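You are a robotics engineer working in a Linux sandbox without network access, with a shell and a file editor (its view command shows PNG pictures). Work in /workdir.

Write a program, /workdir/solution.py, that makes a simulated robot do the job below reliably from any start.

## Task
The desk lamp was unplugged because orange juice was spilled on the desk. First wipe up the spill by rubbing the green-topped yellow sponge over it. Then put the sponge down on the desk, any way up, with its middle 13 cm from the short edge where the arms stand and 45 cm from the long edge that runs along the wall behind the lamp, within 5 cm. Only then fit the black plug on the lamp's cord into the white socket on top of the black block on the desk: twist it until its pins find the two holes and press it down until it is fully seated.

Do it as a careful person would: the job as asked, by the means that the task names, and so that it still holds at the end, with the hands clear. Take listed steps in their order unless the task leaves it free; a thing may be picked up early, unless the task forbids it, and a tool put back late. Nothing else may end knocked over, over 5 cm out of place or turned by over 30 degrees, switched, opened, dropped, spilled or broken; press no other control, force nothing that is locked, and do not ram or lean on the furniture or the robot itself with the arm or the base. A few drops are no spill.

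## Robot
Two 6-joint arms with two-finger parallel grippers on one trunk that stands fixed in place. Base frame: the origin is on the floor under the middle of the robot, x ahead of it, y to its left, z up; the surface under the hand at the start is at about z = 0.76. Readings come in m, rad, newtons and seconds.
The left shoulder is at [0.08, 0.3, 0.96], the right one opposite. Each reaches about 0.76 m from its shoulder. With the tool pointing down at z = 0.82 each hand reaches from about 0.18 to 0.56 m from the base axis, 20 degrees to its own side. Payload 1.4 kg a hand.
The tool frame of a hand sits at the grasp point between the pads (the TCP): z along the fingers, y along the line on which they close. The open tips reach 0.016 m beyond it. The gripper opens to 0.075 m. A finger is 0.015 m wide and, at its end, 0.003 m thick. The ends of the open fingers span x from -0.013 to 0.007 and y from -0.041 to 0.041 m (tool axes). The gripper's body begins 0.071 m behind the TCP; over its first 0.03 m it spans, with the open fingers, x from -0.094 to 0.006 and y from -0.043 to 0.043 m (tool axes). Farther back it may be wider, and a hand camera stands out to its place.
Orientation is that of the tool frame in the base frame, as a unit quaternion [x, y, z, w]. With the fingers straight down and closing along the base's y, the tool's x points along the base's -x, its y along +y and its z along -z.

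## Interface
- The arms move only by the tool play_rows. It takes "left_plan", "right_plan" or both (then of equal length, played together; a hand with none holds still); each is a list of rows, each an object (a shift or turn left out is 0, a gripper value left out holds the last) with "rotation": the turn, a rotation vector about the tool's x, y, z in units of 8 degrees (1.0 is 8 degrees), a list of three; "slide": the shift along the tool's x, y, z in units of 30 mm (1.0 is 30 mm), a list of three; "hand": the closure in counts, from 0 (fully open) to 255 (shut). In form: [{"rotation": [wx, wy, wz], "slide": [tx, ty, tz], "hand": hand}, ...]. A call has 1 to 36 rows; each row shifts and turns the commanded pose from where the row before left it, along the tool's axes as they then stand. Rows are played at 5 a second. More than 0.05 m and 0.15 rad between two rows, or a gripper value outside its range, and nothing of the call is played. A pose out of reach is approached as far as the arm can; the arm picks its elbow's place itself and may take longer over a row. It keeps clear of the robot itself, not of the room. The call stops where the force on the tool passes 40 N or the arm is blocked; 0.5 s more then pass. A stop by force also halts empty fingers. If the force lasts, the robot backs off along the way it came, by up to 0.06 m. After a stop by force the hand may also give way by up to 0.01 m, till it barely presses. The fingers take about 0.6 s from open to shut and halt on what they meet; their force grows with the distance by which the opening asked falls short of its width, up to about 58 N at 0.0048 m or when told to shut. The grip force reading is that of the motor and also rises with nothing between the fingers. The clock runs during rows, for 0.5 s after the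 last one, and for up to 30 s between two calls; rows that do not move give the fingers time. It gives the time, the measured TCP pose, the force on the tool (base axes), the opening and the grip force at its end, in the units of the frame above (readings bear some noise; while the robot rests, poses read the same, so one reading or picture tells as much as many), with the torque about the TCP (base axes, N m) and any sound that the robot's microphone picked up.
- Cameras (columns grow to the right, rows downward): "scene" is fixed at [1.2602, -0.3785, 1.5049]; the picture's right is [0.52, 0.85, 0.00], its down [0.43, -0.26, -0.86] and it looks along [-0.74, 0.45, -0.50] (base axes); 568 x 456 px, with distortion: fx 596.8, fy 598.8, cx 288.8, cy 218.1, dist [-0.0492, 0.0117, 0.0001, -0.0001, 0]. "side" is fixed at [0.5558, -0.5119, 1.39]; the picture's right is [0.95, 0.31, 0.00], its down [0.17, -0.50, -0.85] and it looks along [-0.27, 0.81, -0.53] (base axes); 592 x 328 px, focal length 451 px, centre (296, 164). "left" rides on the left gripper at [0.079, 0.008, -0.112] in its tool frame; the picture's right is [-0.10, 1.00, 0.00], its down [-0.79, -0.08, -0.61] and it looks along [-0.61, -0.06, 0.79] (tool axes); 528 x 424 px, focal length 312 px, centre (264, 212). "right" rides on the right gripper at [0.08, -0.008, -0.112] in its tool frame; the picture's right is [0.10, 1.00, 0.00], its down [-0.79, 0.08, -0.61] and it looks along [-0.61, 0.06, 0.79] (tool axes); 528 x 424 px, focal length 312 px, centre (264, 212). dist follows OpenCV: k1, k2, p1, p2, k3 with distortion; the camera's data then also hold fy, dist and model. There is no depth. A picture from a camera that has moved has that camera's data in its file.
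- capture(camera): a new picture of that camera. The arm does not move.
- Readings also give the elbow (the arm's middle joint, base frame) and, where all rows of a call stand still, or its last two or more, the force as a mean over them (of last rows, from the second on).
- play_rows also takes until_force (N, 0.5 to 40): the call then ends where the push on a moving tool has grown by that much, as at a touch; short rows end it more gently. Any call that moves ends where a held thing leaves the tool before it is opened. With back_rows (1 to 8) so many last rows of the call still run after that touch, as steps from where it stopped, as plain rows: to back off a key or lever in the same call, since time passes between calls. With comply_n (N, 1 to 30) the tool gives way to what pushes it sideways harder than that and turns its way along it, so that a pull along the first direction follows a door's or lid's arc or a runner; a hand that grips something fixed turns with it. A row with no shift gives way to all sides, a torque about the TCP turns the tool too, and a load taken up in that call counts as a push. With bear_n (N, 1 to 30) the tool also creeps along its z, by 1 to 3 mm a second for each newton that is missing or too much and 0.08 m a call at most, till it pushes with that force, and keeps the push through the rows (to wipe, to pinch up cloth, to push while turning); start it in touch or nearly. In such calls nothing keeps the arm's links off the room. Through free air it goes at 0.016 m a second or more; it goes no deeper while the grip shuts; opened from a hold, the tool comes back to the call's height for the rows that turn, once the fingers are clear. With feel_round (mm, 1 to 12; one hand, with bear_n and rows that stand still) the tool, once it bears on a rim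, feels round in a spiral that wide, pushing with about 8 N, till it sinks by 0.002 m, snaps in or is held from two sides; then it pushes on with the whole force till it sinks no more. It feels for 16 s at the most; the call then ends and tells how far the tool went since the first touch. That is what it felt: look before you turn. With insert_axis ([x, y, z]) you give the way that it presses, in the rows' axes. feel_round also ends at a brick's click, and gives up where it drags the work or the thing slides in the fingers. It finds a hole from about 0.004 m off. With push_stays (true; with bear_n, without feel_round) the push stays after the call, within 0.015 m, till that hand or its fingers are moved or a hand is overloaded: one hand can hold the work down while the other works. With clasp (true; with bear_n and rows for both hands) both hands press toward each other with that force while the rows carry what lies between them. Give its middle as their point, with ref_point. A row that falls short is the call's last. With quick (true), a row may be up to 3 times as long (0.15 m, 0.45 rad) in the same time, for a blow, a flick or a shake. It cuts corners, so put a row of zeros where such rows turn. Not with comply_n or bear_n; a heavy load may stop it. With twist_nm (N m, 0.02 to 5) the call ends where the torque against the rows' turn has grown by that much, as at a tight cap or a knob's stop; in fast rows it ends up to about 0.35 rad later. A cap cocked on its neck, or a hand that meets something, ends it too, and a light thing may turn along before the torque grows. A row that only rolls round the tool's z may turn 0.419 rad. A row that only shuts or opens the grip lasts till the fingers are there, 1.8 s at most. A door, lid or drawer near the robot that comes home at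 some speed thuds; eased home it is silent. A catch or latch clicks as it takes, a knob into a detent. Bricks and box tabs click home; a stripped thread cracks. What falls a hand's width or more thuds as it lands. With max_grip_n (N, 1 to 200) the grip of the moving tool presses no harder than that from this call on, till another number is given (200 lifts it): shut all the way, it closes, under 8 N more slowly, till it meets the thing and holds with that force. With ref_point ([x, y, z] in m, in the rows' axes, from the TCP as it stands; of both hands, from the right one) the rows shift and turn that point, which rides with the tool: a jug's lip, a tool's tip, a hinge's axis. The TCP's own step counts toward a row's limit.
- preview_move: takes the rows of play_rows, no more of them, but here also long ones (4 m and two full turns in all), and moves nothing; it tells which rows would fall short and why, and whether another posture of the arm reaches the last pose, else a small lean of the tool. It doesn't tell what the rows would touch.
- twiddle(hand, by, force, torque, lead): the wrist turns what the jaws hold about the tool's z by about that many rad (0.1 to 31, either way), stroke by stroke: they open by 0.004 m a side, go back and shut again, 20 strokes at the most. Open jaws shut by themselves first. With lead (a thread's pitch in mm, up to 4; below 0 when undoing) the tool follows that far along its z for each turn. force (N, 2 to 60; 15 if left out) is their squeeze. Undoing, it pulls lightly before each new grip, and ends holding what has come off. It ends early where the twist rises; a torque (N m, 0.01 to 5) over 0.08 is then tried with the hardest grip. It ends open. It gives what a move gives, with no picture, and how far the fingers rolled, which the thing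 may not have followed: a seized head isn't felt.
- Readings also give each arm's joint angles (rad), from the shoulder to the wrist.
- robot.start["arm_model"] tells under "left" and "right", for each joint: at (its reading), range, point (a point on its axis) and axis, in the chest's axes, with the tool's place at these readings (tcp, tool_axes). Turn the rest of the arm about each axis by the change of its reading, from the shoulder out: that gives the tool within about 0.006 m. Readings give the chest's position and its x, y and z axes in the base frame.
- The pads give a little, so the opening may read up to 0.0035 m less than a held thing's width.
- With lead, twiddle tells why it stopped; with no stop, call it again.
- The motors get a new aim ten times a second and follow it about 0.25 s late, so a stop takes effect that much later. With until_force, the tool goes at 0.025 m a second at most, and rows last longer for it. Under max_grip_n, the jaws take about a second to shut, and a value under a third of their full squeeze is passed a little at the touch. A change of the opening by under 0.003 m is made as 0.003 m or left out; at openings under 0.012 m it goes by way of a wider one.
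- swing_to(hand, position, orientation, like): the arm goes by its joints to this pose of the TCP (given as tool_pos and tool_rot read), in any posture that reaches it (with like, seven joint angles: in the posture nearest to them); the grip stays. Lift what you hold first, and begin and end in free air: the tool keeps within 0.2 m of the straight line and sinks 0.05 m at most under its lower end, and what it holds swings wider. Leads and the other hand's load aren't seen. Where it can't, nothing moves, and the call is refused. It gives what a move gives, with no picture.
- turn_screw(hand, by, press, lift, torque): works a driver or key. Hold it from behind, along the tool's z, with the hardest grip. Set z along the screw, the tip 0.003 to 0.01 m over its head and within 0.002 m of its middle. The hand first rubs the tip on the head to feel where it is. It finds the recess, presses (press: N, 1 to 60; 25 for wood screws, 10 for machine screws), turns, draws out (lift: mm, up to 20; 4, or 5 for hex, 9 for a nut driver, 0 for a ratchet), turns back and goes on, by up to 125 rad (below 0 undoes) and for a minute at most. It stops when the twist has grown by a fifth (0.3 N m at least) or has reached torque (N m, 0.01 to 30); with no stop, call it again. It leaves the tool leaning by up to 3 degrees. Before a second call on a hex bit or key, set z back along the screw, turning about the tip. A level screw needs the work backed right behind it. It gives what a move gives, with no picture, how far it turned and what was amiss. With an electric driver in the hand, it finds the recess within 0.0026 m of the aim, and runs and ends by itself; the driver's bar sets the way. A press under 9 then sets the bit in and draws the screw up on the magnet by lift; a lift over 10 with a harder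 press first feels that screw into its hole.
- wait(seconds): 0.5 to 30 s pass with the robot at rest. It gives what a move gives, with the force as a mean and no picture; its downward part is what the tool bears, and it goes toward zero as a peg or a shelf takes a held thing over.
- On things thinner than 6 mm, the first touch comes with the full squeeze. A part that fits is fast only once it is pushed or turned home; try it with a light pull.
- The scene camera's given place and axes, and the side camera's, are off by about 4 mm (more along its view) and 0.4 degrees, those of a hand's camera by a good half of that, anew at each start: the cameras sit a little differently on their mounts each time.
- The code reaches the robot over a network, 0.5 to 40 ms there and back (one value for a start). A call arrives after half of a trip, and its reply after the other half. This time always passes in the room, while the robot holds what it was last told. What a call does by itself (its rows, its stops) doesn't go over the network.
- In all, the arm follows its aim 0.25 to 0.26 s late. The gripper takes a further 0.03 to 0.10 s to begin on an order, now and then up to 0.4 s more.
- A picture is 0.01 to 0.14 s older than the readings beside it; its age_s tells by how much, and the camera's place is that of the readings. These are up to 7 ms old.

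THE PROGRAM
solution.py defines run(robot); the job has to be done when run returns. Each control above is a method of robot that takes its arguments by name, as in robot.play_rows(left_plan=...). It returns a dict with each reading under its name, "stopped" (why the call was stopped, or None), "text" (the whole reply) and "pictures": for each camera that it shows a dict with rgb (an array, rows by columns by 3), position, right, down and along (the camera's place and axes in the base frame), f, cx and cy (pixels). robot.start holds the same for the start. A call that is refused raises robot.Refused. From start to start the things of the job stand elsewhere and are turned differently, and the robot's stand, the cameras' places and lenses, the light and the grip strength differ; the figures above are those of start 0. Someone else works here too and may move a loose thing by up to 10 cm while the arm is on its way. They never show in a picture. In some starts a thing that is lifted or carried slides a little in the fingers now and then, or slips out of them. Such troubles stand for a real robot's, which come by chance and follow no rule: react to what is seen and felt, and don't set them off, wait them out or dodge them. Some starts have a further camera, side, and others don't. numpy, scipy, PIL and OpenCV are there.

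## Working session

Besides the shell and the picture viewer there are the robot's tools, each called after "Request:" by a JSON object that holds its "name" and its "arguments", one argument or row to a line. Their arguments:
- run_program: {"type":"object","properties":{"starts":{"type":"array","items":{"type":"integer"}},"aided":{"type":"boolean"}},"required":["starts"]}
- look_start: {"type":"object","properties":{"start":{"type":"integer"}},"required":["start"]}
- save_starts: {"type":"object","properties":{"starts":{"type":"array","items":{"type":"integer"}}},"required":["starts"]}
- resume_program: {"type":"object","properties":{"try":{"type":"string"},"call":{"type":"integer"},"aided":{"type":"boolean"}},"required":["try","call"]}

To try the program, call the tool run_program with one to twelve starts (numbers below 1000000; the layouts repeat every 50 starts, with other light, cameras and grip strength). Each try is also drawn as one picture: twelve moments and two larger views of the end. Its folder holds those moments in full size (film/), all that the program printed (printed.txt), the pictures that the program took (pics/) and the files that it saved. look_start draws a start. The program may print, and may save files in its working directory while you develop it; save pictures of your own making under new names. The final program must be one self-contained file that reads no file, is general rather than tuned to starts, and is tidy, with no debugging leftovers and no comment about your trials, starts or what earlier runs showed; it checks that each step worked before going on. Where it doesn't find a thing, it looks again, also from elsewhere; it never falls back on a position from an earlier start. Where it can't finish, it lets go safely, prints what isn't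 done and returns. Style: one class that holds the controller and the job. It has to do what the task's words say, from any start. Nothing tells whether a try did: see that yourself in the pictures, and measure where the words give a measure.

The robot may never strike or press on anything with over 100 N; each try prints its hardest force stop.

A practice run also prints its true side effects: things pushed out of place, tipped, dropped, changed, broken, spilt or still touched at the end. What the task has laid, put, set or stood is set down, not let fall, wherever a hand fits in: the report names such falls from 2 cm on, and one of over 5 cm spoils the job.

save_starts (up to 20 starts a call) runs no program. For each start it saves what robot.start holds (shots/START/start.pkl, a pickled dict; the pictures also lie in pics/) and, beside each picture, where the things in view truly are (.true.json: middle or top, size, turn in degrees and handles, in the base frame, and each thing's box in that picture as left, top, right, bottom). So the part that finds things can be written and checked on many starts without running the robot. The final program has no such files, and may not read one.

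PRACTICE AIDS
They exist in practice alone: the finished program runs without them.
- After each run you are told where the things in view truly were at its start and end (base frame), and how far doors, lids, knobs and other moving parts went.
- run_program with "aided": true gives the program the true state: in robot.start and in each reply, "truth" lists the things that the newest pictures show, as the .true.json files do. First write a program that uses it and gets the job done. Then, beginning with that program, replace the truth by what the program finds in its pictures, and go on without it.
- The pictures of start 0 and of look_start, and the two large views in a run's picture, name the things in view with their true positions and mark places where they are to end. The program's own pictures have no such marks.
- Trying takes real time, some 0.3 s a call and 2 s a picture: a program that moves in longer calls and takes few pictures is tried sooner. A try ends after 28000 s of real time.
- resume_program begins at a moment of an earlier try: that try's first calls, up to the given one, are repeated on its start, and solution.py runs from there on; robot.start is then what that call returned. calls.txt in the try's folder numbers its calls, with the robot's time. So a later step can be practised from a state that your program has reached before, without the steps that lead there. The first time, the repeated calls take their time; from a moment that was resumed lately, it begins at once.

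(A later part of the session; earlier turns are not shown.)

```bash
cd /workdir && cat src/a_head.py src/b_view.py src/d_desk.py
```

```text
"""Wipe up the spill, put the sponge away, and plug the desk lamp in."""

from itertools import combinations, product
from types import SimpleNamespace as Record

import cv2
import numpy as np
from scipy.ndimage import gaussian_filter1d, maximum_filter1d, minimum_filter1d
from scipy.optimize import least_squares
from scipy.spatial import cKDTree
from scipy.spatial.transform import Rotation

UP = np.array([0.0, 0.0, 1.0])
DESK_Z, SAFE_Z = 0.76, 0.9
GOAL_FROM_SHORT_EDGE, GOAL_FROM_LONG_EDGE = 0.13, 0.45

# The arm: link lengths, and the grasp point as seen from the wrist's yaw axis.
SHOULDER_OUT, UPPER_ARM, FOREARM, FOREARM_KINK, WRIST_LINK = 0.02, 0.264, 0.2522, 0.2402, 0.074
WRIST_TO_TCP = np.array([0.044, 0.0, 0.1663])
WRIST_RADIUS = 0.07
# How far ahead the robot's trunk and its stand reach, and the stand's top.
TRUNK_FRONT, STAND_FRONT, STAND_TOP = 0.125, 0.168, 0.875
SIDES = {"left": 1.0, "right": -1.0}
JOINTS = [0, 1, 3, 4, 5, 6]
JOINT_STIFFNESS = np.array([80.0, 80.0, 80.0, 10.0, 10.0, 10.0])

# The hand, in tool axes: the corners of a finger, with y counted outward from its pad.
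FULL_OPENING = 0.075
FINGER = np.array([[0.006, 0.0, 0.016], [-0.004, 0.0, 0.016], [0.006, 0.003, 0.016], [-0.004, 0.003, 0.016],
                   [-0.094, 0.0, -0.071], [-0.094, 0.012, -0.071], [0.006, 0.0, -0.071],
                   [0.006, 0.023, -0.04], [0.006, 0.027, -0.062]])
FINGERTIPS = np.array([[0.0055, 0.04, 0.0155], [0.0055, -0.04, 0.0155]])
# Balls (x, y, z, radius) that cover a finger, and the rest of the hand with its camera.
FINGER_BALLS = np.array([[0.001, 0.0015, 0.012, 0.004], [0.0, 0.004, -0.008, 0.007], [-0.004, 0.009, -0.025, 0.01],
                         [-0.007, 0.012, -0.042, 0.013], [-0.008, 0.013, -0.062, 0.015], [-0.025, 0.003, -0.012, 0.005],
                         [-0.05, 0.005, -0.036, 0.007], [-0.085, 0.006, -0.068, 0.009]])
HAND_BALLS = np.array([[x, y, -0.091, 0.021] for x in (-0.074, -0.044, -0.014) for y in (-0.028, 0.0, 0.028)]
                      + [[-0.044, 0.0, -0.13, 0.04], [-0.044, 0.0, -0.17, 0.045], [0.04, 0.0, -0.125, 0.016],
                         [0.079, -0.015, -0.112, 0.02], [0.079, 0.015, -0.112, 0.02]])
SPONGE_BALLS, PLUG_BALLS = np.array([[0.0, 0.0, 0.005, 0.03]]), np.array([[0.0, 0.0, 0.005, 0.05]])
PINCH_POINT = np.array([-0.002, 0.0, 0.005])
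GAZE = np.array([-0.33, 0.0, 0.944])

# The things of the job, as made.
SPONGE_GRIP, APPROACH = 12.0, 0.04
WOOD_CHROMA = np.array([0.39, -0.48])
SPONGE_SIZE, SPONGE_ROUNDING = np.array([0.09, 0.06, 0.031]), 0.005
SOCKET_Z, SOCKET_RING, BLOCK_HALF = DESK_Z + 0.045, 0.025, 0.053
PLATE_HALF, PLATE_ROUNDING = 0.0425, 0.0035
WALL_BEHIND_SOCKET, BULKY_HEIGHT = 0.165, 0.092
LAMP_FROM_SOCKET = np.array([0.26, 0.04, 0.0])
# The plug's outline: distance from its face toward the cord, and radius.
PLUG_PROFILE = np.array([[0, 0], [0, 18], [12, 18], [21, 12.6], [35.5, 11.3], [39, 8.5], [40, 4.5], [40.1, 0]]) / 1000
PLUG_MIDDLE = 0.016
PIN_OFFSET, PIN_LENGTH, PIN_RADIUS = 0.0095, 0.019, 0.0023
PIN_CONTRASTS = np.array([[0.5, 1.2, 0.0], [0.5, 0.0, 0.0], [0.0, -0.1, 1.0]], np.float32)
# Where the pins are set down, likeliest first: steps along and across the camera's view, and a turn of the plug.
SEARCH_STEPS = [(0, 0, 0)] + sorted(product(range(-3, 4), repeat=3), key=lambda steps: np.square(steps) @ [0.7, 1.6, 1.1])
SEARCH_PATTERN = np.array(SEARCH_STEPS) * [0.0025, 0.002, 0.17]
NECK_LEANS = np.r_[25:60:5, 60:85:2.5, 85:101:5]
# By the tilt at which the plug is let go: the chances that it ends lying to the right, standing, or lying to the left.
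ENDINGS = {-90: (1.0, 0.0, 0.0), -55: (0.95, 0.05, 0.0), -25: (0.7, 0.2, 0.1), 0: (0.3, 0.4, 0.3),
           25: (0.1, 0.2, 0.7), 55: (0.0, 0.05, 0.95), 90: (0.0, 0.0, 1.0)}
PUSHES, LASTING_LEAD = (28.0, 34.0, 39.0, 43.0), 0.52


class GiveUp(Exception):
    """A step of the job cannot be finished."""


def unit(v):
    v = np.asarray(v, float)
    return v / np.maximum(np.linalg.norm(v, axis=-1, keepdims=True), 1e-12)


def limited(v, length):
    return v * min(1.0, length / max(np.linalg.norm(v), 1e-12))


def rot(vector):
    return cv2.Rodrigues(np.asarray(vector, float))[0]


def rotvec(matrix):
    return Rotation.from_matrix(matrix).as_rotvec()


def heading(azimuth):
    return np.stack([np.cos(azimuth), np.sin(azimuth), np.zeros_like(azimuth, float)], -1)


def azimuth_of(v):
    return np.arctan2(v[..., 1], v[..., 0])


def wrap(angle, period=2 * np.pi):
    return (angle + period / 2) % period - period / 2


def leaning(azimuth, lean):
    """Tool axes with the fingers leaning from straight down toward an azimuth."""
    azimuth, lean = np.broadcast_arrays(np.asarray(azimuth, float), lean)
    z = heading(azimuth) * np.sin(lean)[..., None] - UP * np.cos(lean)[..., None]
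    y = heading(azimuth + np.pi / 2)
    return np.stack([np.cross(y, z), y, z], -1)


# -------------------------------------------------------------------- pictures

def chroma(rgb):
    """The logarithms of red and of blue over green."""
    return np.log((rgb[..., ::2] + 3) / (rgb[..., 1:2] + 3))


def white_balance(picture):
    """Gains that take a camera's colour cast out, judged by the wood that it shows."""
    pixels = np.asarray(picture["rgb"], np.float32)[::3, ::3].reshape(-1, 3)
    tints = chroma(pixels[(pixels[:, 1] > 60) & (pixels.max(1) < 245)])
    if len(tints) < 200:
        return np.ones(3, np.float32)
    warm = np.argsort(tints[:, 0] - tints[:, 1])[int(0.6 * len(tints)):int(0.9 * len(tints))]
    cast = np.clip(np.median(tints[warm], 0) - WOOD_CHROMA, -0.35, 0.35)
    red, blue = cast - np.clip(cast, -0.04, 0.04)
    return np.exp([-red, 0.0, -blue]).astype(np.float32)


def make_view(picture, gains):
    rgb = np.asarray(picture["rgb"], np.float32) * gains
    axes = Rotation.from_matrix(np.c_[picture["right"], picture["down"], picture["along"]]).as_matrix()
    return Record(rgb=rgb, p=np.array(picture["position"], float), axes=axes,
                  focal=np.array([picture["f"], picture.get("fy", picture["f"])]),
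                  centre=np.array([picture["cx"], picture["cy"]]) - 0.5,
                  lens=picture.get("dist", (0.0, 0.0)), clear=np.ones(rgb.shape[:2], np.float32))


def project(view, points):
    local = (np.asarray(points) - view.p) @ view.axes
    flat = local[..., :2] / np.maximum(local[..., 2:], 1e-3)
    square = np.minimum((flat * flat).sum(-1, keepdims=True), 1.0)
    return flat * (1 + square * (view.lens[0] + square * view.lens[1])) * view.focal + view.centre


def ray(view, pixels):
    flat = (np.asarray(pixels, float) - view.centre) / view.focal
    return unit(np.concatenate([flat, np.ones_like(flat[..., :1])], -1)) @ view.axes.T


def on_plane(view, pixels, z):
    way = ray(view, pixels)
    return view.p + way * (z - view.p[2]) / np.minimum(way[..., 2:], -1e-3)


def sample(image, pixels):
    """The image's values at these places; zero outside it."""
    flat = np.clip(pixels, -1e4, 1e4).astype(np.float32).reshape(-1, 2)
    padded = np.vstack([flat, np.zeros((512 - len(flat) % 512, 2), np.float32)]).reshape(-1, 512, 2)
    values = cv2.remap(image, padded, None, cv2.INTER_LINEAR)
    return values.reshape((-1,) + image.shape[2:])[:len(flat)].reshape(pixels.shape[:-1] + image.shape[2:])


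def level_grid(middle, half, cell, azimuth=0.0):
    """A level square of points; its rows run along the azimuth."""
    steps = np.arange(-round(half / cell), round(half / cell) + 1) * cell
    return (np.asarray(middle) + steps[:, None, None] * heading(azimuth)
            + steps[None, :, None] * heading(azimuth + np.pi / 2))


def seen_at(view, points):
    """The colours that a view shows at these points, and where it shows them at all."""
    pixels = project(view, points)
    return sample(view.rgb, pixels), sample(view.clear, pixels) > 0.99


def blur(image, sigma):
    return cv2.GaussianBlur(np.asarray(image, np.float32), (0, 0), sigma)


def ramp(x, low, high):
    return np.clip((x - low) / (high - low), 0.0, 1.0).astype(np.float32)


def ring_kernel(inner, outer):
    steps = np.arange(-int(outer), int(outer) + 1)
    radius = np.hypot(steps[:, None], steps[None, :])
    kernel = ((radius >= inner) & (radius <= outer)).astype(np.float32)
    return kernel / kernel.sum()


def mean_within(total, weight, inner, outer, prior):
    """Weighted means over a ring round each cell; they tend to a prior where little was seen."""
    kernel = ring_kernel(inner, outer)
    return (cv2.filter2D(total, -1, kernel) + 0.15 * prior) / (cv2.filter2D(weight, -1, kernel) + 0.15)


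def peaks(score, count, apart):
    """The cells of the highest separate peaks, best first."""
    score, found = score.astype(np.float32), []
    for _ in range(count):
        cell = np.unravel_index(score.argmax(), score.shape)
        found.append((cell, float(score[cell])))
        cv2.circle(score, (int(cell[1]), int(cell[0])), apart, -9.0, -1)
    return found


def greenness(rgb):
    return ramp((rgb[..., 1] + 4) / (np.maximum(rgb[..., 0], rgb[..., 2]) + 6), 1.02, 1.14)


def yellowness(rgb):
    return ramp((rgb[..., 1] + 3) / (rgb[..., 0] + 6), 0.7, 0.78) * ramp((rgb[..., 1] + 3) / (rgb[..., 2] + 6), 1.7, 2.1)


def whiteness(rgb):
    return ramp(rgb.min(-1) / (rgb.max(-1) + 4), 0.62, 0.75) * ramp(rgb.mean(-1), 90, 150)


def gather(views, points, measure):
    """The sum of a measure of colour over the views, and how many of them show each point."""
    total, weight = np.zeros((2,) + points.shape[:-1], np.float32)
    for view in views:
        rgb, seen = seen_at(view, points)
        total += measure(rgb) * seen
        weight += seen
    return total, weight


def sponge_candidates(views):
    """Where a green top of the sponge's size may be, best first."""
    cell = 0.004
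    points = level_grid([0.55, 0.0, DESK_Z + SPONGE_SIZE[2]], 0.6, cell)
    green, weight = gather(views, points, greenness)
    yellow, _ = gather(views, points, yellowness)
    score = (mean_within(green, weight, 0, 0.03 / cell, 0) - mean_within(green, weight, 0.055 / cell, 0.075 / cell, 0.3)
             + np.minimum(3 * mean_within(yellow, weight, 0.025 / cell, 0.06 / cell, 0), 0.3))
    return [(points[at], value) for at, value in peaks(score, 3, 15)]


def socket_candidates(views):
    """Where a white plate with a dark border may be, best first."""
    cell = 0.004
    points = level_grid([0.55, 0.0, SOCKET_Z], 0.6, cell)
    white, weight = gather(views, points, whiteness)
    dark, _ = gather(views, points, lambda rgb: ramp(rgb.max(-1), 90, 50))
    score = (mean_within(white, weight, 0, 0.036 / cell, 0) - mean_within(white, weight, 0.06 / cell, 0.08 / cell, 0.2)
             + np.minimum(mean_within(dark, weight, 0.048 / cell, 0.06 / cell, 0), 0.3))
    return [(points[at], value) for at, value in peaks(score, 4, 15)]


def finger_corners(opening):
    corners = FINGER + [0.0, opening / 2, 0.0]
    return corners, corners * [1, -1, 1]


def mask_hand(view, tool, opening, margin):
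    """Mark the part of a hand camera's picture that the hand itself covers."""
    covered = np.zeros(view.rgb.shape[:2], np.uint8)
    rail = np.array([[x, y, z] for x in (-0.094, 0.006) for y in (-0.07, 0.07) for z in (-0.06, -0.09)])
    for corners in finger_corners(opening) + (rail,):
        outline = cv2.convexHull(np.rint(project(view, tool[0] + corners @ tool[1].T)).astype(np.int32))
        cv2.fillConvexPoly(covered, outline, 1)
    view.clear = 1.0 - cv2.dilate(covered, np.ones((2 * margin + 1,) * 2, np.uint8)).astype(np.float32)


# ------------------------------------------------------ desk, sponge and spill

def lemon(rgb):
    """How much more green a colour has than the desk's wood; the juice has some, the sponge much."""
    return WOOD_CHROMA.mean() - chroma(rgb).mean(-1)


def woodiness(rgb):
    red, blue = np.moveaxis(chroma(rgb), -1, 0)
    return ramp(red - blue, 0.35, 0.5) * ramp(red, 0.1, 0.2) * ramp(blue, -0.1, -0.2) * ramp(rgb[..., 0], 35, 65)


def bulky_things(views, points):
    """The cells of a grid on the desk that things wider than a hand cover."""
    wood, weight = gather(views, points, woodiness)
    covered = ((wood + 0.3) / (weight + 1) < 0.3).astype(np.uint8)
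    return cv2.morphologyEx(covered, cv2.MORPH_OPEN, np.ones((11, 11))) > 0


def box_distance(points, middle, yaw, half):
    beyond = abs((points - middle) @ rot(UP * yaw)) - half
    return np.linalg.norm(np.maximum(beyond, 0), axis=-1) + np.minimum(beyond.max(-1), 0)


def edge_distance(views, origin, outward, along, reach):
    """How far from the origin the desk's top ends in one direction, or None; `along` spans the edge."""
    depths = np.arange(*reach, 0.002)
    points = origin + depths[:, None, None] * outward + along
    total, weight = np.zeros((2, len(depths)))
    for view in views:
        rgb, seen = seen_at(view, points)
        level = np.log(rgb + 10)
        step = abs(np.roll(level, 3, 0) + np.roll(level, 2, 0) - np.roll(level, -2, 0) - np.roll(level, -3, 0)).mean(-1)
        wood = woodiness(np.roll(rgb, 5, 0))
        seen &= np.roll(seen, 5, 0) & np.roll(seen, -3, 0)
        count = seen.sum(1)
        sharp = maximum_filter1d(((2 * ramp(step, 0.08, 0.4) - 1) * wood * seen).sum(1) / np.maximum(count, 1), 5)
        total += sharp * np.minimum(count, 25)
        weight += np.minimum(count, 25)
    score = gaussian_filter1d(total / (weight + 15), 2)[5:-5]
    crests = np.nonzero((score == maximum_filter1d(score, 21)) & (score > max(0.2, 0.6 * score.max())))[0]
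    return depths[5 + crests[0]] if len(crests) else None


def sponge_corners(middle, yaw, shrink=0.0):
    corners = np.array(list(product((-1, 1), repeat=3))) * (SPONGE_SIZE / 2 - [shrink, shrink, 0.001])
    return middle + corners @ rot(UP * yaw).T


def fit_sponge(view, guess, span):
    """The middle and the long axis' azimuth of the sponge that lies near a guess, or None."""
    cell, z = 0.001, DESK_Z + SPONGE_SIZE[2] / 2
    points = level_grid([guess[0], guess[1], z], span + 0.08, cell)
    rgb, seen = seen_at(view, points)
    mask = (((blur(lemon(rgb), 1.0) > 0.27) | (blur(greenness(rgb), 1.0) > 0.3)) & seen).astype(np.uint8)
    mask = cv2.morphologyEx(cv2.morphologyEx(mask, cv2.MORPH_CLOSE, np.ones((9, 9))), cv2.MORPH_OPEN, np.ones((9, 9)))
    count, labels, stats, _ = cv2.connectedComponentsWithStats(mask)
    if count < 2 or stats[1:, 4].max() * cell ** 2 < 0.002:
        return None
    cells = np.nonzero(labels == 1 + stats[1:, 4].argmax())
    directions = heading(np.linspace(0, 2 * np.pi, 72, endpoint=False))
    reach = points[cells] @ directions.T
    judged = seen & ((blur(rgb.max(-1), 1.0) > 25) | (mask > 0))
    inside = cv2.erode(judged.astype(np.uint8), np.ones((9, 9)), borderValue=0)[cells][reach.argmax(0)] > 0
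    if inside.sum() < 30:
        return None

    def misfit(x):
        corners = on_plane(view, project(view, sponge_corners([x[0], x[1], z], x[2], SPONGE_ROUNDING)), z)
        return (((corners @ directions.T).max(0) + SPONGE_ROUNDING + x[3] - reach.max(0)) / 0.001)[inside]

    fit = min((least_squares(misfit, [*points[cells].mean(0)[:2], yaw, 0.0], x_scale=[0.01, 0.01, 0.2, 0.01], loss="soft_l1")
               for yaw in np.arange(4) * np.pi / 4), key=lambda fit: fit.cost)
    if abs(fit.fun).mean() > 2.5 or abs(fit.x[3]) > 0.006:
        return None
    return Record(middle=np.r_[fit.x[:2], z], yaw=fit.x[2])


def juice_map(views, points, sponge):
    """For each point of a level grid, how much yellower than the wood it looks, and how well it is seen."""
    total, weight = np.zeros((2,) + points.shape[:2], np.float32)
    for view in views:
        rgb, seen = seen_at(view, points)
        tint = blur(lemon(rgb), 1.0)
        other = (abs(blur(chroma(rgb), 1.0) - WOOD_CHROMA).max(-1) > 0.38) | (tint > 0.24) | (rgb[..., 1] < 45)
        if sponge is not None:
            outline = np.zeros(view.clear.shape, np.float32)
            corners = project(view, sponge_corners(sponge.middle, sponge.yaw, -0.005))
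            cv2.fillConvexPoly(outline, cv2.convexHull(np.rint(corners).astype(np.int32)), 1.0)
            other |= sample(outline, project(view, points)) > 0
        good = (cv2.erode((seen & ~other).astype(np.uint8), np.ones((3, 3))) > 0) & (rgb.max(-1) < 253)
        if good.sum() > 500:
            light = np.log(rgb[..., 1] + 3)
            tint += 0.12 * np.clip(light - np.median(light[good]), -0.4, 0.3)
            total += np.clip(tint - np.median(tint[good]), -0.05, 0.15) * good
            weight += good
    return total / np.maximum(weight, 1), weight


def find_juice(views, points, allowed, sponge, least):
    """The points of a level grid that the largest puddle covers; none if it has less than this area."""
    cell = np.linalg.norm(points[0, 1] - points[0, 0])
    tint, _ = juice_map(views, points, sponge)
    mask = cv2.morphologyEx(((tint > 0.06) & allowed).astype(np.uint8), cv2.MORPH_OPEN, np.ones((3, 3)))
    count, labels, stats, _ = cv2.connectedComponentsWithStats(mask)
    if count < 2 or stats[1:, 4].max() * cell ** 2 < least:
        return np.zeros((0, 3))
    return points[labels == 1 + stats[1:, 4].argmax()]
```

```bash
cd /workdir && cat src/m_arm.py src/n_look.py
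```

```text
class LampJob:
    """The controller of the two arms, and the job that it does with them."""

    def __init__(self, robot):
        self.robot = robot
        self.state = robot.start
        self.side = "left"
        self.aim = {side: self.read_pose(side) for side in SIDES}
        pictures = robot.start["pictures"]
        self.gains = {name: white_balance(picture) for name, picture in pictures.items()}
        self.first_views = {name: make_view(picture, self.gains[name]) for name, picture in pictures.items()}
        self.mount = {}
        for side in SIDES:
            (p, axes), view = self.aim[side], self.first_views[side]
            self.mount[side] = axes.T @ (view.p - p), axes.T @ view.axes
            mask_hand(view, (p, axes), self.state[side + "_grip_width"], 12)
        self.joint_error = np.zeros(6)
        self.camera_error = np.zeros(6)
        self.lead = np.zeros(6)
        self.shut = False
        self.snapped = False
        self.views = []
        self.socket = None
        self.desk_azimuth = None
        self.corner = None
        self.bulky = None
        self.sponge = None
        self.plug = None
        self.plug_home = None
        self.places_tried = []

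    # -------------------------------------------------------------- kinematics

    def shoulder(self, side=None):
        point = self.robot.start["arm_model"][side or self.side]["point"][0]
        return np.array([point[0], point[1], 0.0]) + self.robot.start["chest position"]

    def radial(self, p):
        return azimuth_of(p - self.shoulder())

    def forward(self, q):
        """The tool's position and axes at these joint angles."""
        mirror = SIDES[self.side]
        angles = np.array([q[1], q[1] + q[2] - FOREARM_KINK, q[1] + q[2] + q[3]])
        links = np.array([UPPER_ARM, FOREARM, WRIST_LINK])
        swing = rot(UP * -mirror * q[0])
        axes = (swing @ rot([0, angles[2], 0]) @ rot([-mirror * (q[4] - np.pi / 2), 0, 0])
                @ rot(UP * -mirror * q[5]))
        wrist = swing @ [SHOULDER_OUT + links @ np.sin(angles), 0, links @ np.cos(angles)]
        return self.shoulder() + wrist + axes @ WRIST_TO_TCP, axes

    def inverse(self, p, axes):
        """Joint angles for tool poses, and how far (rad) they stay from the joints' limits."""
        mirror = SIDES[self.side]
        wrist = p - axes @ WRIST_TO_TCP - self.shoulder()
        swing = azimuth_of(wrist)
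        out, across = heading(swing), heading(swing + np.pi / 2)
        x, z = axes[..., 0], axes[..., 2]
        sideways = np.clip((z * across).sum(-1), -1, 1)
        link = unit(z - sideways[..., None] * across)
        pitch = np.arctan2((link * out).sum(-1), link[..., 2]) % (2 * np.pi)
        r = (wrist * out).sum(-1) - SHOULDER_OUT - WRIST_LINK * np.sin(pitch)
        h = wrist[..., 2] - WRIST_LINK * np.cos(pitch)
        cosine = (r * r + h * h - UPPER_ARM ** 2 - FOREARM ** 2) / (2 * UPPER_ARM * FOREARM)
        bend = np.arccos(np.clip(cosine, -1, 1))
        upper = np.arctan2(r, h) - np.arctan2(FOREARM * np.sin(bend), UPPER_ARM + FOREARM * np.cos(bend))
        unrolled = np.cross(across, link)
        roll = np.arctan2((np.cross(unrolled, x) * z).sum(-1), (unrolled * x).sum(-1))
        elbow = bend + FOREARM_KINK
        q = np.stack([-mirror * swing, upper, elbow, pitch - upper - elbow,
                      np.pi / 2 + mirror * np.arcsin(sideways), -mirror * roll], -1)
        limits = np.array(self.robot.start["arm_model"][self.side]["range"])[JOINTS]
        read = q - self.joint_error
        margin = np.minimum(read - limits[:, 0], limits[:, 1] - read).min(-1)
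        return q, np.minimum(margin, np.where(cosine < 1, bend - 0.2, 0.8 - cosine))

    def margin(self, p, axes):
        """How well the arm reaches tool poses; room between the hand and the robot's body counts like joint travel."""
        x, z = (np.asarray(p)[..., k, None] + axes[..., k, :] @ HAND_BALLS[:, :3].T for k in (0, 2))
        room = np.minimum(x - TRUNK_FRONT, np.maximum(x - STAND_FRONT, z - STAND_TOP)) - HAND_BALLS[:, 3]
        return np.minimum(self.inverse(p, axes)[1], 12.0 * room.min(-1))

    def read_pose(self, side=None):
        side = side or self.side
        return (np.array(self.state[side + "_tool_pos"]),
                Rotation.from_quat(self.state[side + "_tool_rot"]).as_matrix())

    def read_joints(self):
        return np.array(self.state[self.side + "_joint angles"])[JOINTS]

    def displaced(self, p, axes, q, change):
        """Where a pose that belongs to the joint angles q gets to when they change."""
        p0, axes0 = self.forward(q)
        p1, axes1 = self.forward(q + change)
        turn = axes1 @ axes0.T
        return p1 + turn @ (p - p0), turn @ axes

    def pose(self):
        """The calibrated pose of the tool."""
        return self.displaced(*self.read_pose(), self.read_joints(), self.joint_error)

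    def as_read(self, p, axes):
        """The pose that the readings show when the tool is truly at this one."""
        return self.displaced(p, axes, self.inverse(p, axes)[0], -self.joint_error)

    def opening(self):
        return self.state[self.side + "_grip_width"]

    def holding(self):
        return self.shut and self.opening() > 0.015

    def force(self):
        return np.array(self.state[self.side + "_wrist_force"])

    # ------------------------------------------------------------------ motion

    def play(self, poses, opening=None, **options):
        """Lead the commanded pose through these poses; tell whether all rows ran."""
        for first in range(0, len(poses), 36):
            part = poses[first:first + 36]
            rows, (p, axes) = [], self.aim[self.side]
            for p1, axes1 in part:
                rows.append({"slide": (axes.T @ (p1 - p) / 0.03).tolist(),
                             "rotation": (rotvec(axes.T @ axes1) / np.radians(8)).tolist()})
                if opening is not None:
                    rows[-1]["hand"] = int(round(255 * (1 - opening / FULL_OPENING)))
                p, axes = p1, axes1
            self.state = self.robot.play_rows(**{self.side + "_plan": rows}, **options)
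            self.aim[self.side] = part[-1]
            self.shut = self.shut if opening is None else opening == 0
            self.snapped |= "snap" in self.state["text"]
            if self.state["stopped"] or "out of reach" in self.state["text"]:
                self.aim[self.side] = self.read_pose()
                return False
        return True

    @staticmethod
    def line(start, end, step=0.03, turn=0.12):
        """Poses along the straight way from one pose to another."""
        shift, twist = end[0] - start[0], rotvec(end[1] @ start[1].T)
        count = max(1, int(np.ceil(max(np.linalg.norm(shift) / step, np.linalg.norm(twist) / turn))))
        return [(start[0] + shift * k / count, rot(twist * k / count) @ start[1]) for k in range(1, count + 1)]

    def way(self, start, end, step):
        """The straight way, or the way by the joints where that leaves the arm's reach."""
        poses = self.line(start, end, step)
        way = [*map(np.array, zip(start, *poses))]
        q, margin = self.inverse(*way)[0], self.margin(*way)
        if margin.min() > min(margin[0], margin[-1], 0.1) - 0.05:
            return poses
        corners = [self.forward(angles) for angles in np.linspace(q[0], q[-1], len(poses) + 3)[1:-1]]
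        corners = [start] + corners + [end]
        return [pose for a, b in zip(corners, corners[1:]) for pose in self.line(a, b, step)]

    def move(self, p, axes=None, within=None, step=0.03, **options):
        """Go to a pose; with a tolerance, aim off until the soft joints are there."""
        goal = self.as_read(np.asarray(p, float), self.pose()[1] if axes is None else axes)
        if not self.play(self.way(self.aim[self.side], goal, step), **options):
            return False
        return within is None or self.settle(goal, within)

    def settle(self, goal, within):
        for attempt in range(6):
            now, aim = self.read_pose(), self.aim[self.side]
            miss, twist = goal[0] - now[0], rotvec(goal[1] @ now[1].T)
            if np.linalg.norm(miss) < within:
                break
            gain = 1.0 if attempt == 0 else 0.8
            lead = limited(aim[0] + gain * miss - goal[0], 0.025)
            if not self.play(self.line(aim, (goal[0] + lead, rot(gain * twist) @ aim[1]))):
                return False
        return True

    def grip(self, opening, **options):
        self.play([self.aim[self.side]] * 2, opening, **options)

    def rest(self, rows=2):
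        return self.play([self.aim[self.side]] * rows)

    def follow(self, corners, step, turn=0.12, **options):
        """Lead the commanded pose along straight lines through these poses."""
        corners = [self.aim[self.side]] + corners
        return self.play([pose for a, b in zip(corners, corners[1:]) for pose in self.line(a, b, step, turn)], **options)

    def come_to(self, goal, via):
        """Come to a pose of the readings by way of these offsets, aiming off by the lead that the joints need."""
        aim = goal[0] + self.lead[:3], rot(self.lead[3:]) @ goal[1]
        return self.follow([(aim[0] + offset, aim[1]) for offset in via] + [aim, aim], 0.008)

    def learn_lead(self, goal, gain):
        """Add a share of the present miss to the lead: on the same way, the joints' friction leaves the same miss."""
        now = self.read_pose()
        lead = self.lead + gain * np.r_[goal[0] - now[0], rotvec(goal[1] @ now[1].T)]
        self.lead = np.r_[limited(lead[:3], 0.014), limited(lead[3:], 0.06)]

    def approach(self, p, axes, via, within):
        """Come to a pose again and again until the tool is there, or is held off."""
        goal, miss = self.as_read(p, axes), None
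        for attempt in range(4):
            if not self.come_to(goal, via):
                return False
            before, miss = miss, goal[0] - self.read_pose()[0]
            if np.linalg.norm(miss) < within or attempt and np.linalg.norm(miss - before) < 0.3 * np.linalg.norm(before):
                break
            self.learn_lead(goal, 0.7 if attempt else 0.9)
        return True

    def bearing(self, pose, point, force):
        """The pose to command so that, held at this pose, the soft joints put a force on a point of the tool."""
        q = self.inverse(*pose)[0]
        places = np.array([p + axes @ point for p, axes in map(self.forward, q + 1e-4 * np.eye(7, 6))])
        limits = np.array(self.robot.start["arm_model"][self.side]["range"])[JOINTS]
        aim = q + (places[:6] - places[6]) / 1e-4 @ force / JOINT_STIFFNESS
        return self.forward(np.clip(aim, limits[:, 0] + 0.03, limits[:, 1] - 0.03))

    def bear(self, point, force, quick=False):
        """Build a force up, or let it down, on what the tool rests against; going by the joints keeps its direction."""
        ends = [self.inverse(*pose)[0] for pose in (self.aim[self.side], self.bearing(self.read_pose(), point, force))]
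        step, scale = (0.2, 3) if quick else (0.04, 1)
        poses = [self.forward(q) for q in np.linspace(*ends, 2 + int(abs(ends[1] - ends[0]).max() / step))[1:]]
        return self.follow(poses + poses[-1:], 0.048 * scale, 0.145 * scale, quick=quick)

    def reachable(self, p, axes):
        """The pose, leant outward as far as it takes for the arm to reach it."""
        across = heading(self.radial(p) + np.pi / 2)
        options = np.array([rot(-lean * across) @ axes for lean in np.arange(0.0, 0.7, 0.05)])
        return p, options[np.minimum(self.margin(p, options), 0.08).argmax()]

    def overpass(self, ends, height, load):
        """The corners above two poses between which the hand and its load pass the things on the desk."""
        def room(poses):
            return self.clearance(*map(np.array, zip(*poses)), self.opening(), sponge=load is not SPONGE_BALLS,
                                  plug=load is not PLUG_BALLS, load=load).min()

        for rise in np.arange(0.0, 0.1, 0.015):
            over = [self.reachable(np.r_[p[:2], max(p[2], height + rise)], axes) for p, axes in ends]
            if self.bulky is None or room(self.way(*over, 0.02)) > min(0.012, room(over) - 0.002):
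                break
        return over

    def travel(self, p, axes, height=SAFE_Z, load=None, within=None, step=0.03, **options):
        """Go up, over and down to a pose, as low as this height and the things on the desk allow."""
        ends = [self.pose(), (p, axes)]
        near = np.linalg.norm((p - ends[0][0])[:2]) < 0.02 and np.linalg.norm(rotvec(axes @ ends[0][1].T)) < 0.2
        over = [] if near else self.overpass(ends, height, load)
        for corner in [corner for corner, end in zip(over, ends) if corner[0][2] > end[0][2]] + ends[1:]:
            goal = self.as_read(*corner)
            self.play(self.way(self.aim[self.side], goal, step), **options)
            if self.state["stopped"] or np.linalg.norm(self.read_pose()[0] - goal[0]) > 0.04:
                return False
        return within is None or self.settle(goal, within)

    def let_go(self, opening=FULL_OPENING, back=None):
        """Stop pressing, open the fingers, draw them back, and rise."""
        self.bear(np.zeros(3), -UP)
        self.play([self.aim[self.side]] * 3, opening)
        p, axes = self.pose()
        back = p + (-APPROACH * axes[:, 2] if back is None else back)
        self.move(back, axes, step=0.012)
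        self.move(np.r_[back[:2], max(back[2], SAFE_Z)], axes)

    # ------------------------------------------------- looking and calibrating

    def place(self, view):
        """Put a hand camera's view where the calibration says that it was."""
        view.tool = p, axes = self.displaced(*view.read, view.joints, self.joint_error)
        shift, turn = self.mount[self.side]
        view.p = p + axes @ (shift + self.camera_error[:3])
        view.axes = axes @ rot(self.camera_error[3:]) @ turn

    def look(self):
        view = make_view(self.robot.capture(camera=self.side)["pictures"][self.side], self.gains[self.side])
        shift, turn = self.mount[self.side]
        axes = view.axes @ turn.T
        view.read, view.joints = (view.p - axes @ shift, axes), self.read_joints()
        view.opening, view.marks = self.opening(), None
        self.place(view)
        mask_hand(view, view.tool, view.opening, 4)
        self.views.append(view)
        return view

    def look_from(self, target, swing, lean, height):
        """Picture a place, as nearly as the arm can from the side and slant that are asked."""
        options = product((1.0, 0.75, 0.5, 0.25, 0.0), np.arange(0, 60, 5))
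        for share, extra in sorted(options, key=lambda option: option[1] + 40 * (1 - option[0])):
            axes = leaning(self.radial(target) + np.radians(swing * share), np.radians(min(lean + extra, 60)))
            gaze, camera = axes @ GAZE, axes @ self.mount[self.side][0]
            p = target - gaze * (target[2] - height - camera[2]) / gaze[2] - camera
            if self.margin(p, axes) > 0.15 and self.wall_room(p, axes) > 0.005:
                break
        else:
            return None
        self.travel(p, axes, opening=FULL_OPENING)
        self.rest(1)
        return self.look()

    def wall_room(self, p, axes):
        """How far the wrist stays from the wall."""
        if self.socket is None:
            return np.ones(np.shape(p)[:-1])
        return WALL_BEHIND_SOCKET - WRIST_RADIUS - (p - axes @ WRIST_TO_TCP - self.socket) @ heading(self.desk_azimuth + np.pi / 2)

    def mark_socket(self, view, guess, span):
        view.marks = socket_marks(view, guess, span)
        return view.marks is not None

    def fingertips(self):
        """The tips of the open fingers, with the pixels at which most views show them."""
        (shift, turn), first = self.mount[self.side], self.first_views[self.side]
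        camera, tips = Record(**{**vars(first), "p": shift, "axes": turn}), []
        wide = [first] + [view for view in self.views if view.opening > FULL_OPENING - 0.001]
        for tip in FINGERTIPS:
            found = [find_fingertip(view, project(camera, tip)) for view in wide[:20]]
            found = np.reshape([pixel for pixel in found if pixel is not None], (-1, 2))
            if len(found) >= 2 and np.median(abs(found - np.median(found, 0))) < 1:
                tips.append((tip, np.median(found, 0)))
        return tips

    def calibrate(self):
        """Fit the joints' and the camera's errors to all views of the socket and of the fingertips."""
        marked = [view for view in self.views if view.marks]
        spread = np.r_[np.radians([1, 1, 1, 3, 3, 3]), [0.003] * 3, np.radians([0.3] * 3)]
        tips = self.fingertips()

        def misfit(x):
            self.joint_error, self.camera_error = np.split(x[:12] * spread, 2)
            parts = [x[:12], x[15:]]
            for view, play in zip(marked, x[15:].reshape(-1, 3)):
                self.place(view)
                parts.append(socket_misfit(view, view.marks, np.r_[x[12:14], SOCKET_Z] + 0.001 * play, x[14]))
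            p, axes = marked[0].tool
            parts += [(project(marked[0], p + axes @ tip) - pixel) / 0.5 for tip, pixel in tips]
            return np.concatenate(parts)

        start = np.r_[np.r_[self.joint_error, self.camera_error] / spread, self.socket[:2], self.desk_azimuth,
                      np.zeros(3 * len(marked))]
        scale = np.r_[np.ones(12), 0.003, 0.003, 0.02, np.ones(3 * len(marked))]
        fit = least_squares(misfit, start, x_scale=scale, loss="soft_l1", f_scale=2.0, max_nfev=25)
        misfit(fit.x)
        self.socket, self.desk_azimuth = np.r_[fit.x[12:14], SOCKET_Z], fit.x[14]
        for view in self.views:
            self.place(view)
        return fit

    def find_socket(self, candidates):
        """Look at the likely places until one shows the socket, then at that from several sides."""
        for guess, swing in product(candidates, (0, 30)):
            view = self.look_from(guess, swing, 15, 0.94)
            if view and self.mark_socket(view, guess, 0.06):
                break
        else:
            raise GiveUp("the socket was not found")
        holes = on_plane(view, view.marks.holes, SOCKET_Z)
        self.socket = holes.mean(0)
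        self.desk_azimuth = self.radial(guess) + wrap(azimuth_of(holes[1] - holes[0]) - self.radial(guess), np.pi)
        self.calibrate()
        for swing, lean in ((-35, 30), (0, 45), (55, 40), (25, 15)):
            view = self.look_from(self.socket, swing, lean, 0.91)
            if view and self.mark_socket(view, self.socket, 0.03):
                self.calibrate()
        if sum(view.marks is not None for view in self.views) < 2:
            raise GiveUp("the socket could not be measured")

    def choose_arm(self, socket):
        """Take the arm that is nearer to the socket, and draw the other one back."""
        nearer, idle = sorted(SIDES, key=lambda side: np.linalg.norm(socket - self.shoulder(side)))
        self.side = idle
        self.park()
        self.side = nearer

    def park(self):
        self.travel(self.shoulder() + [0.23, 0.0, 0.03], leaning(0.0, 0.0), SAFE_Z + 0.05)
```

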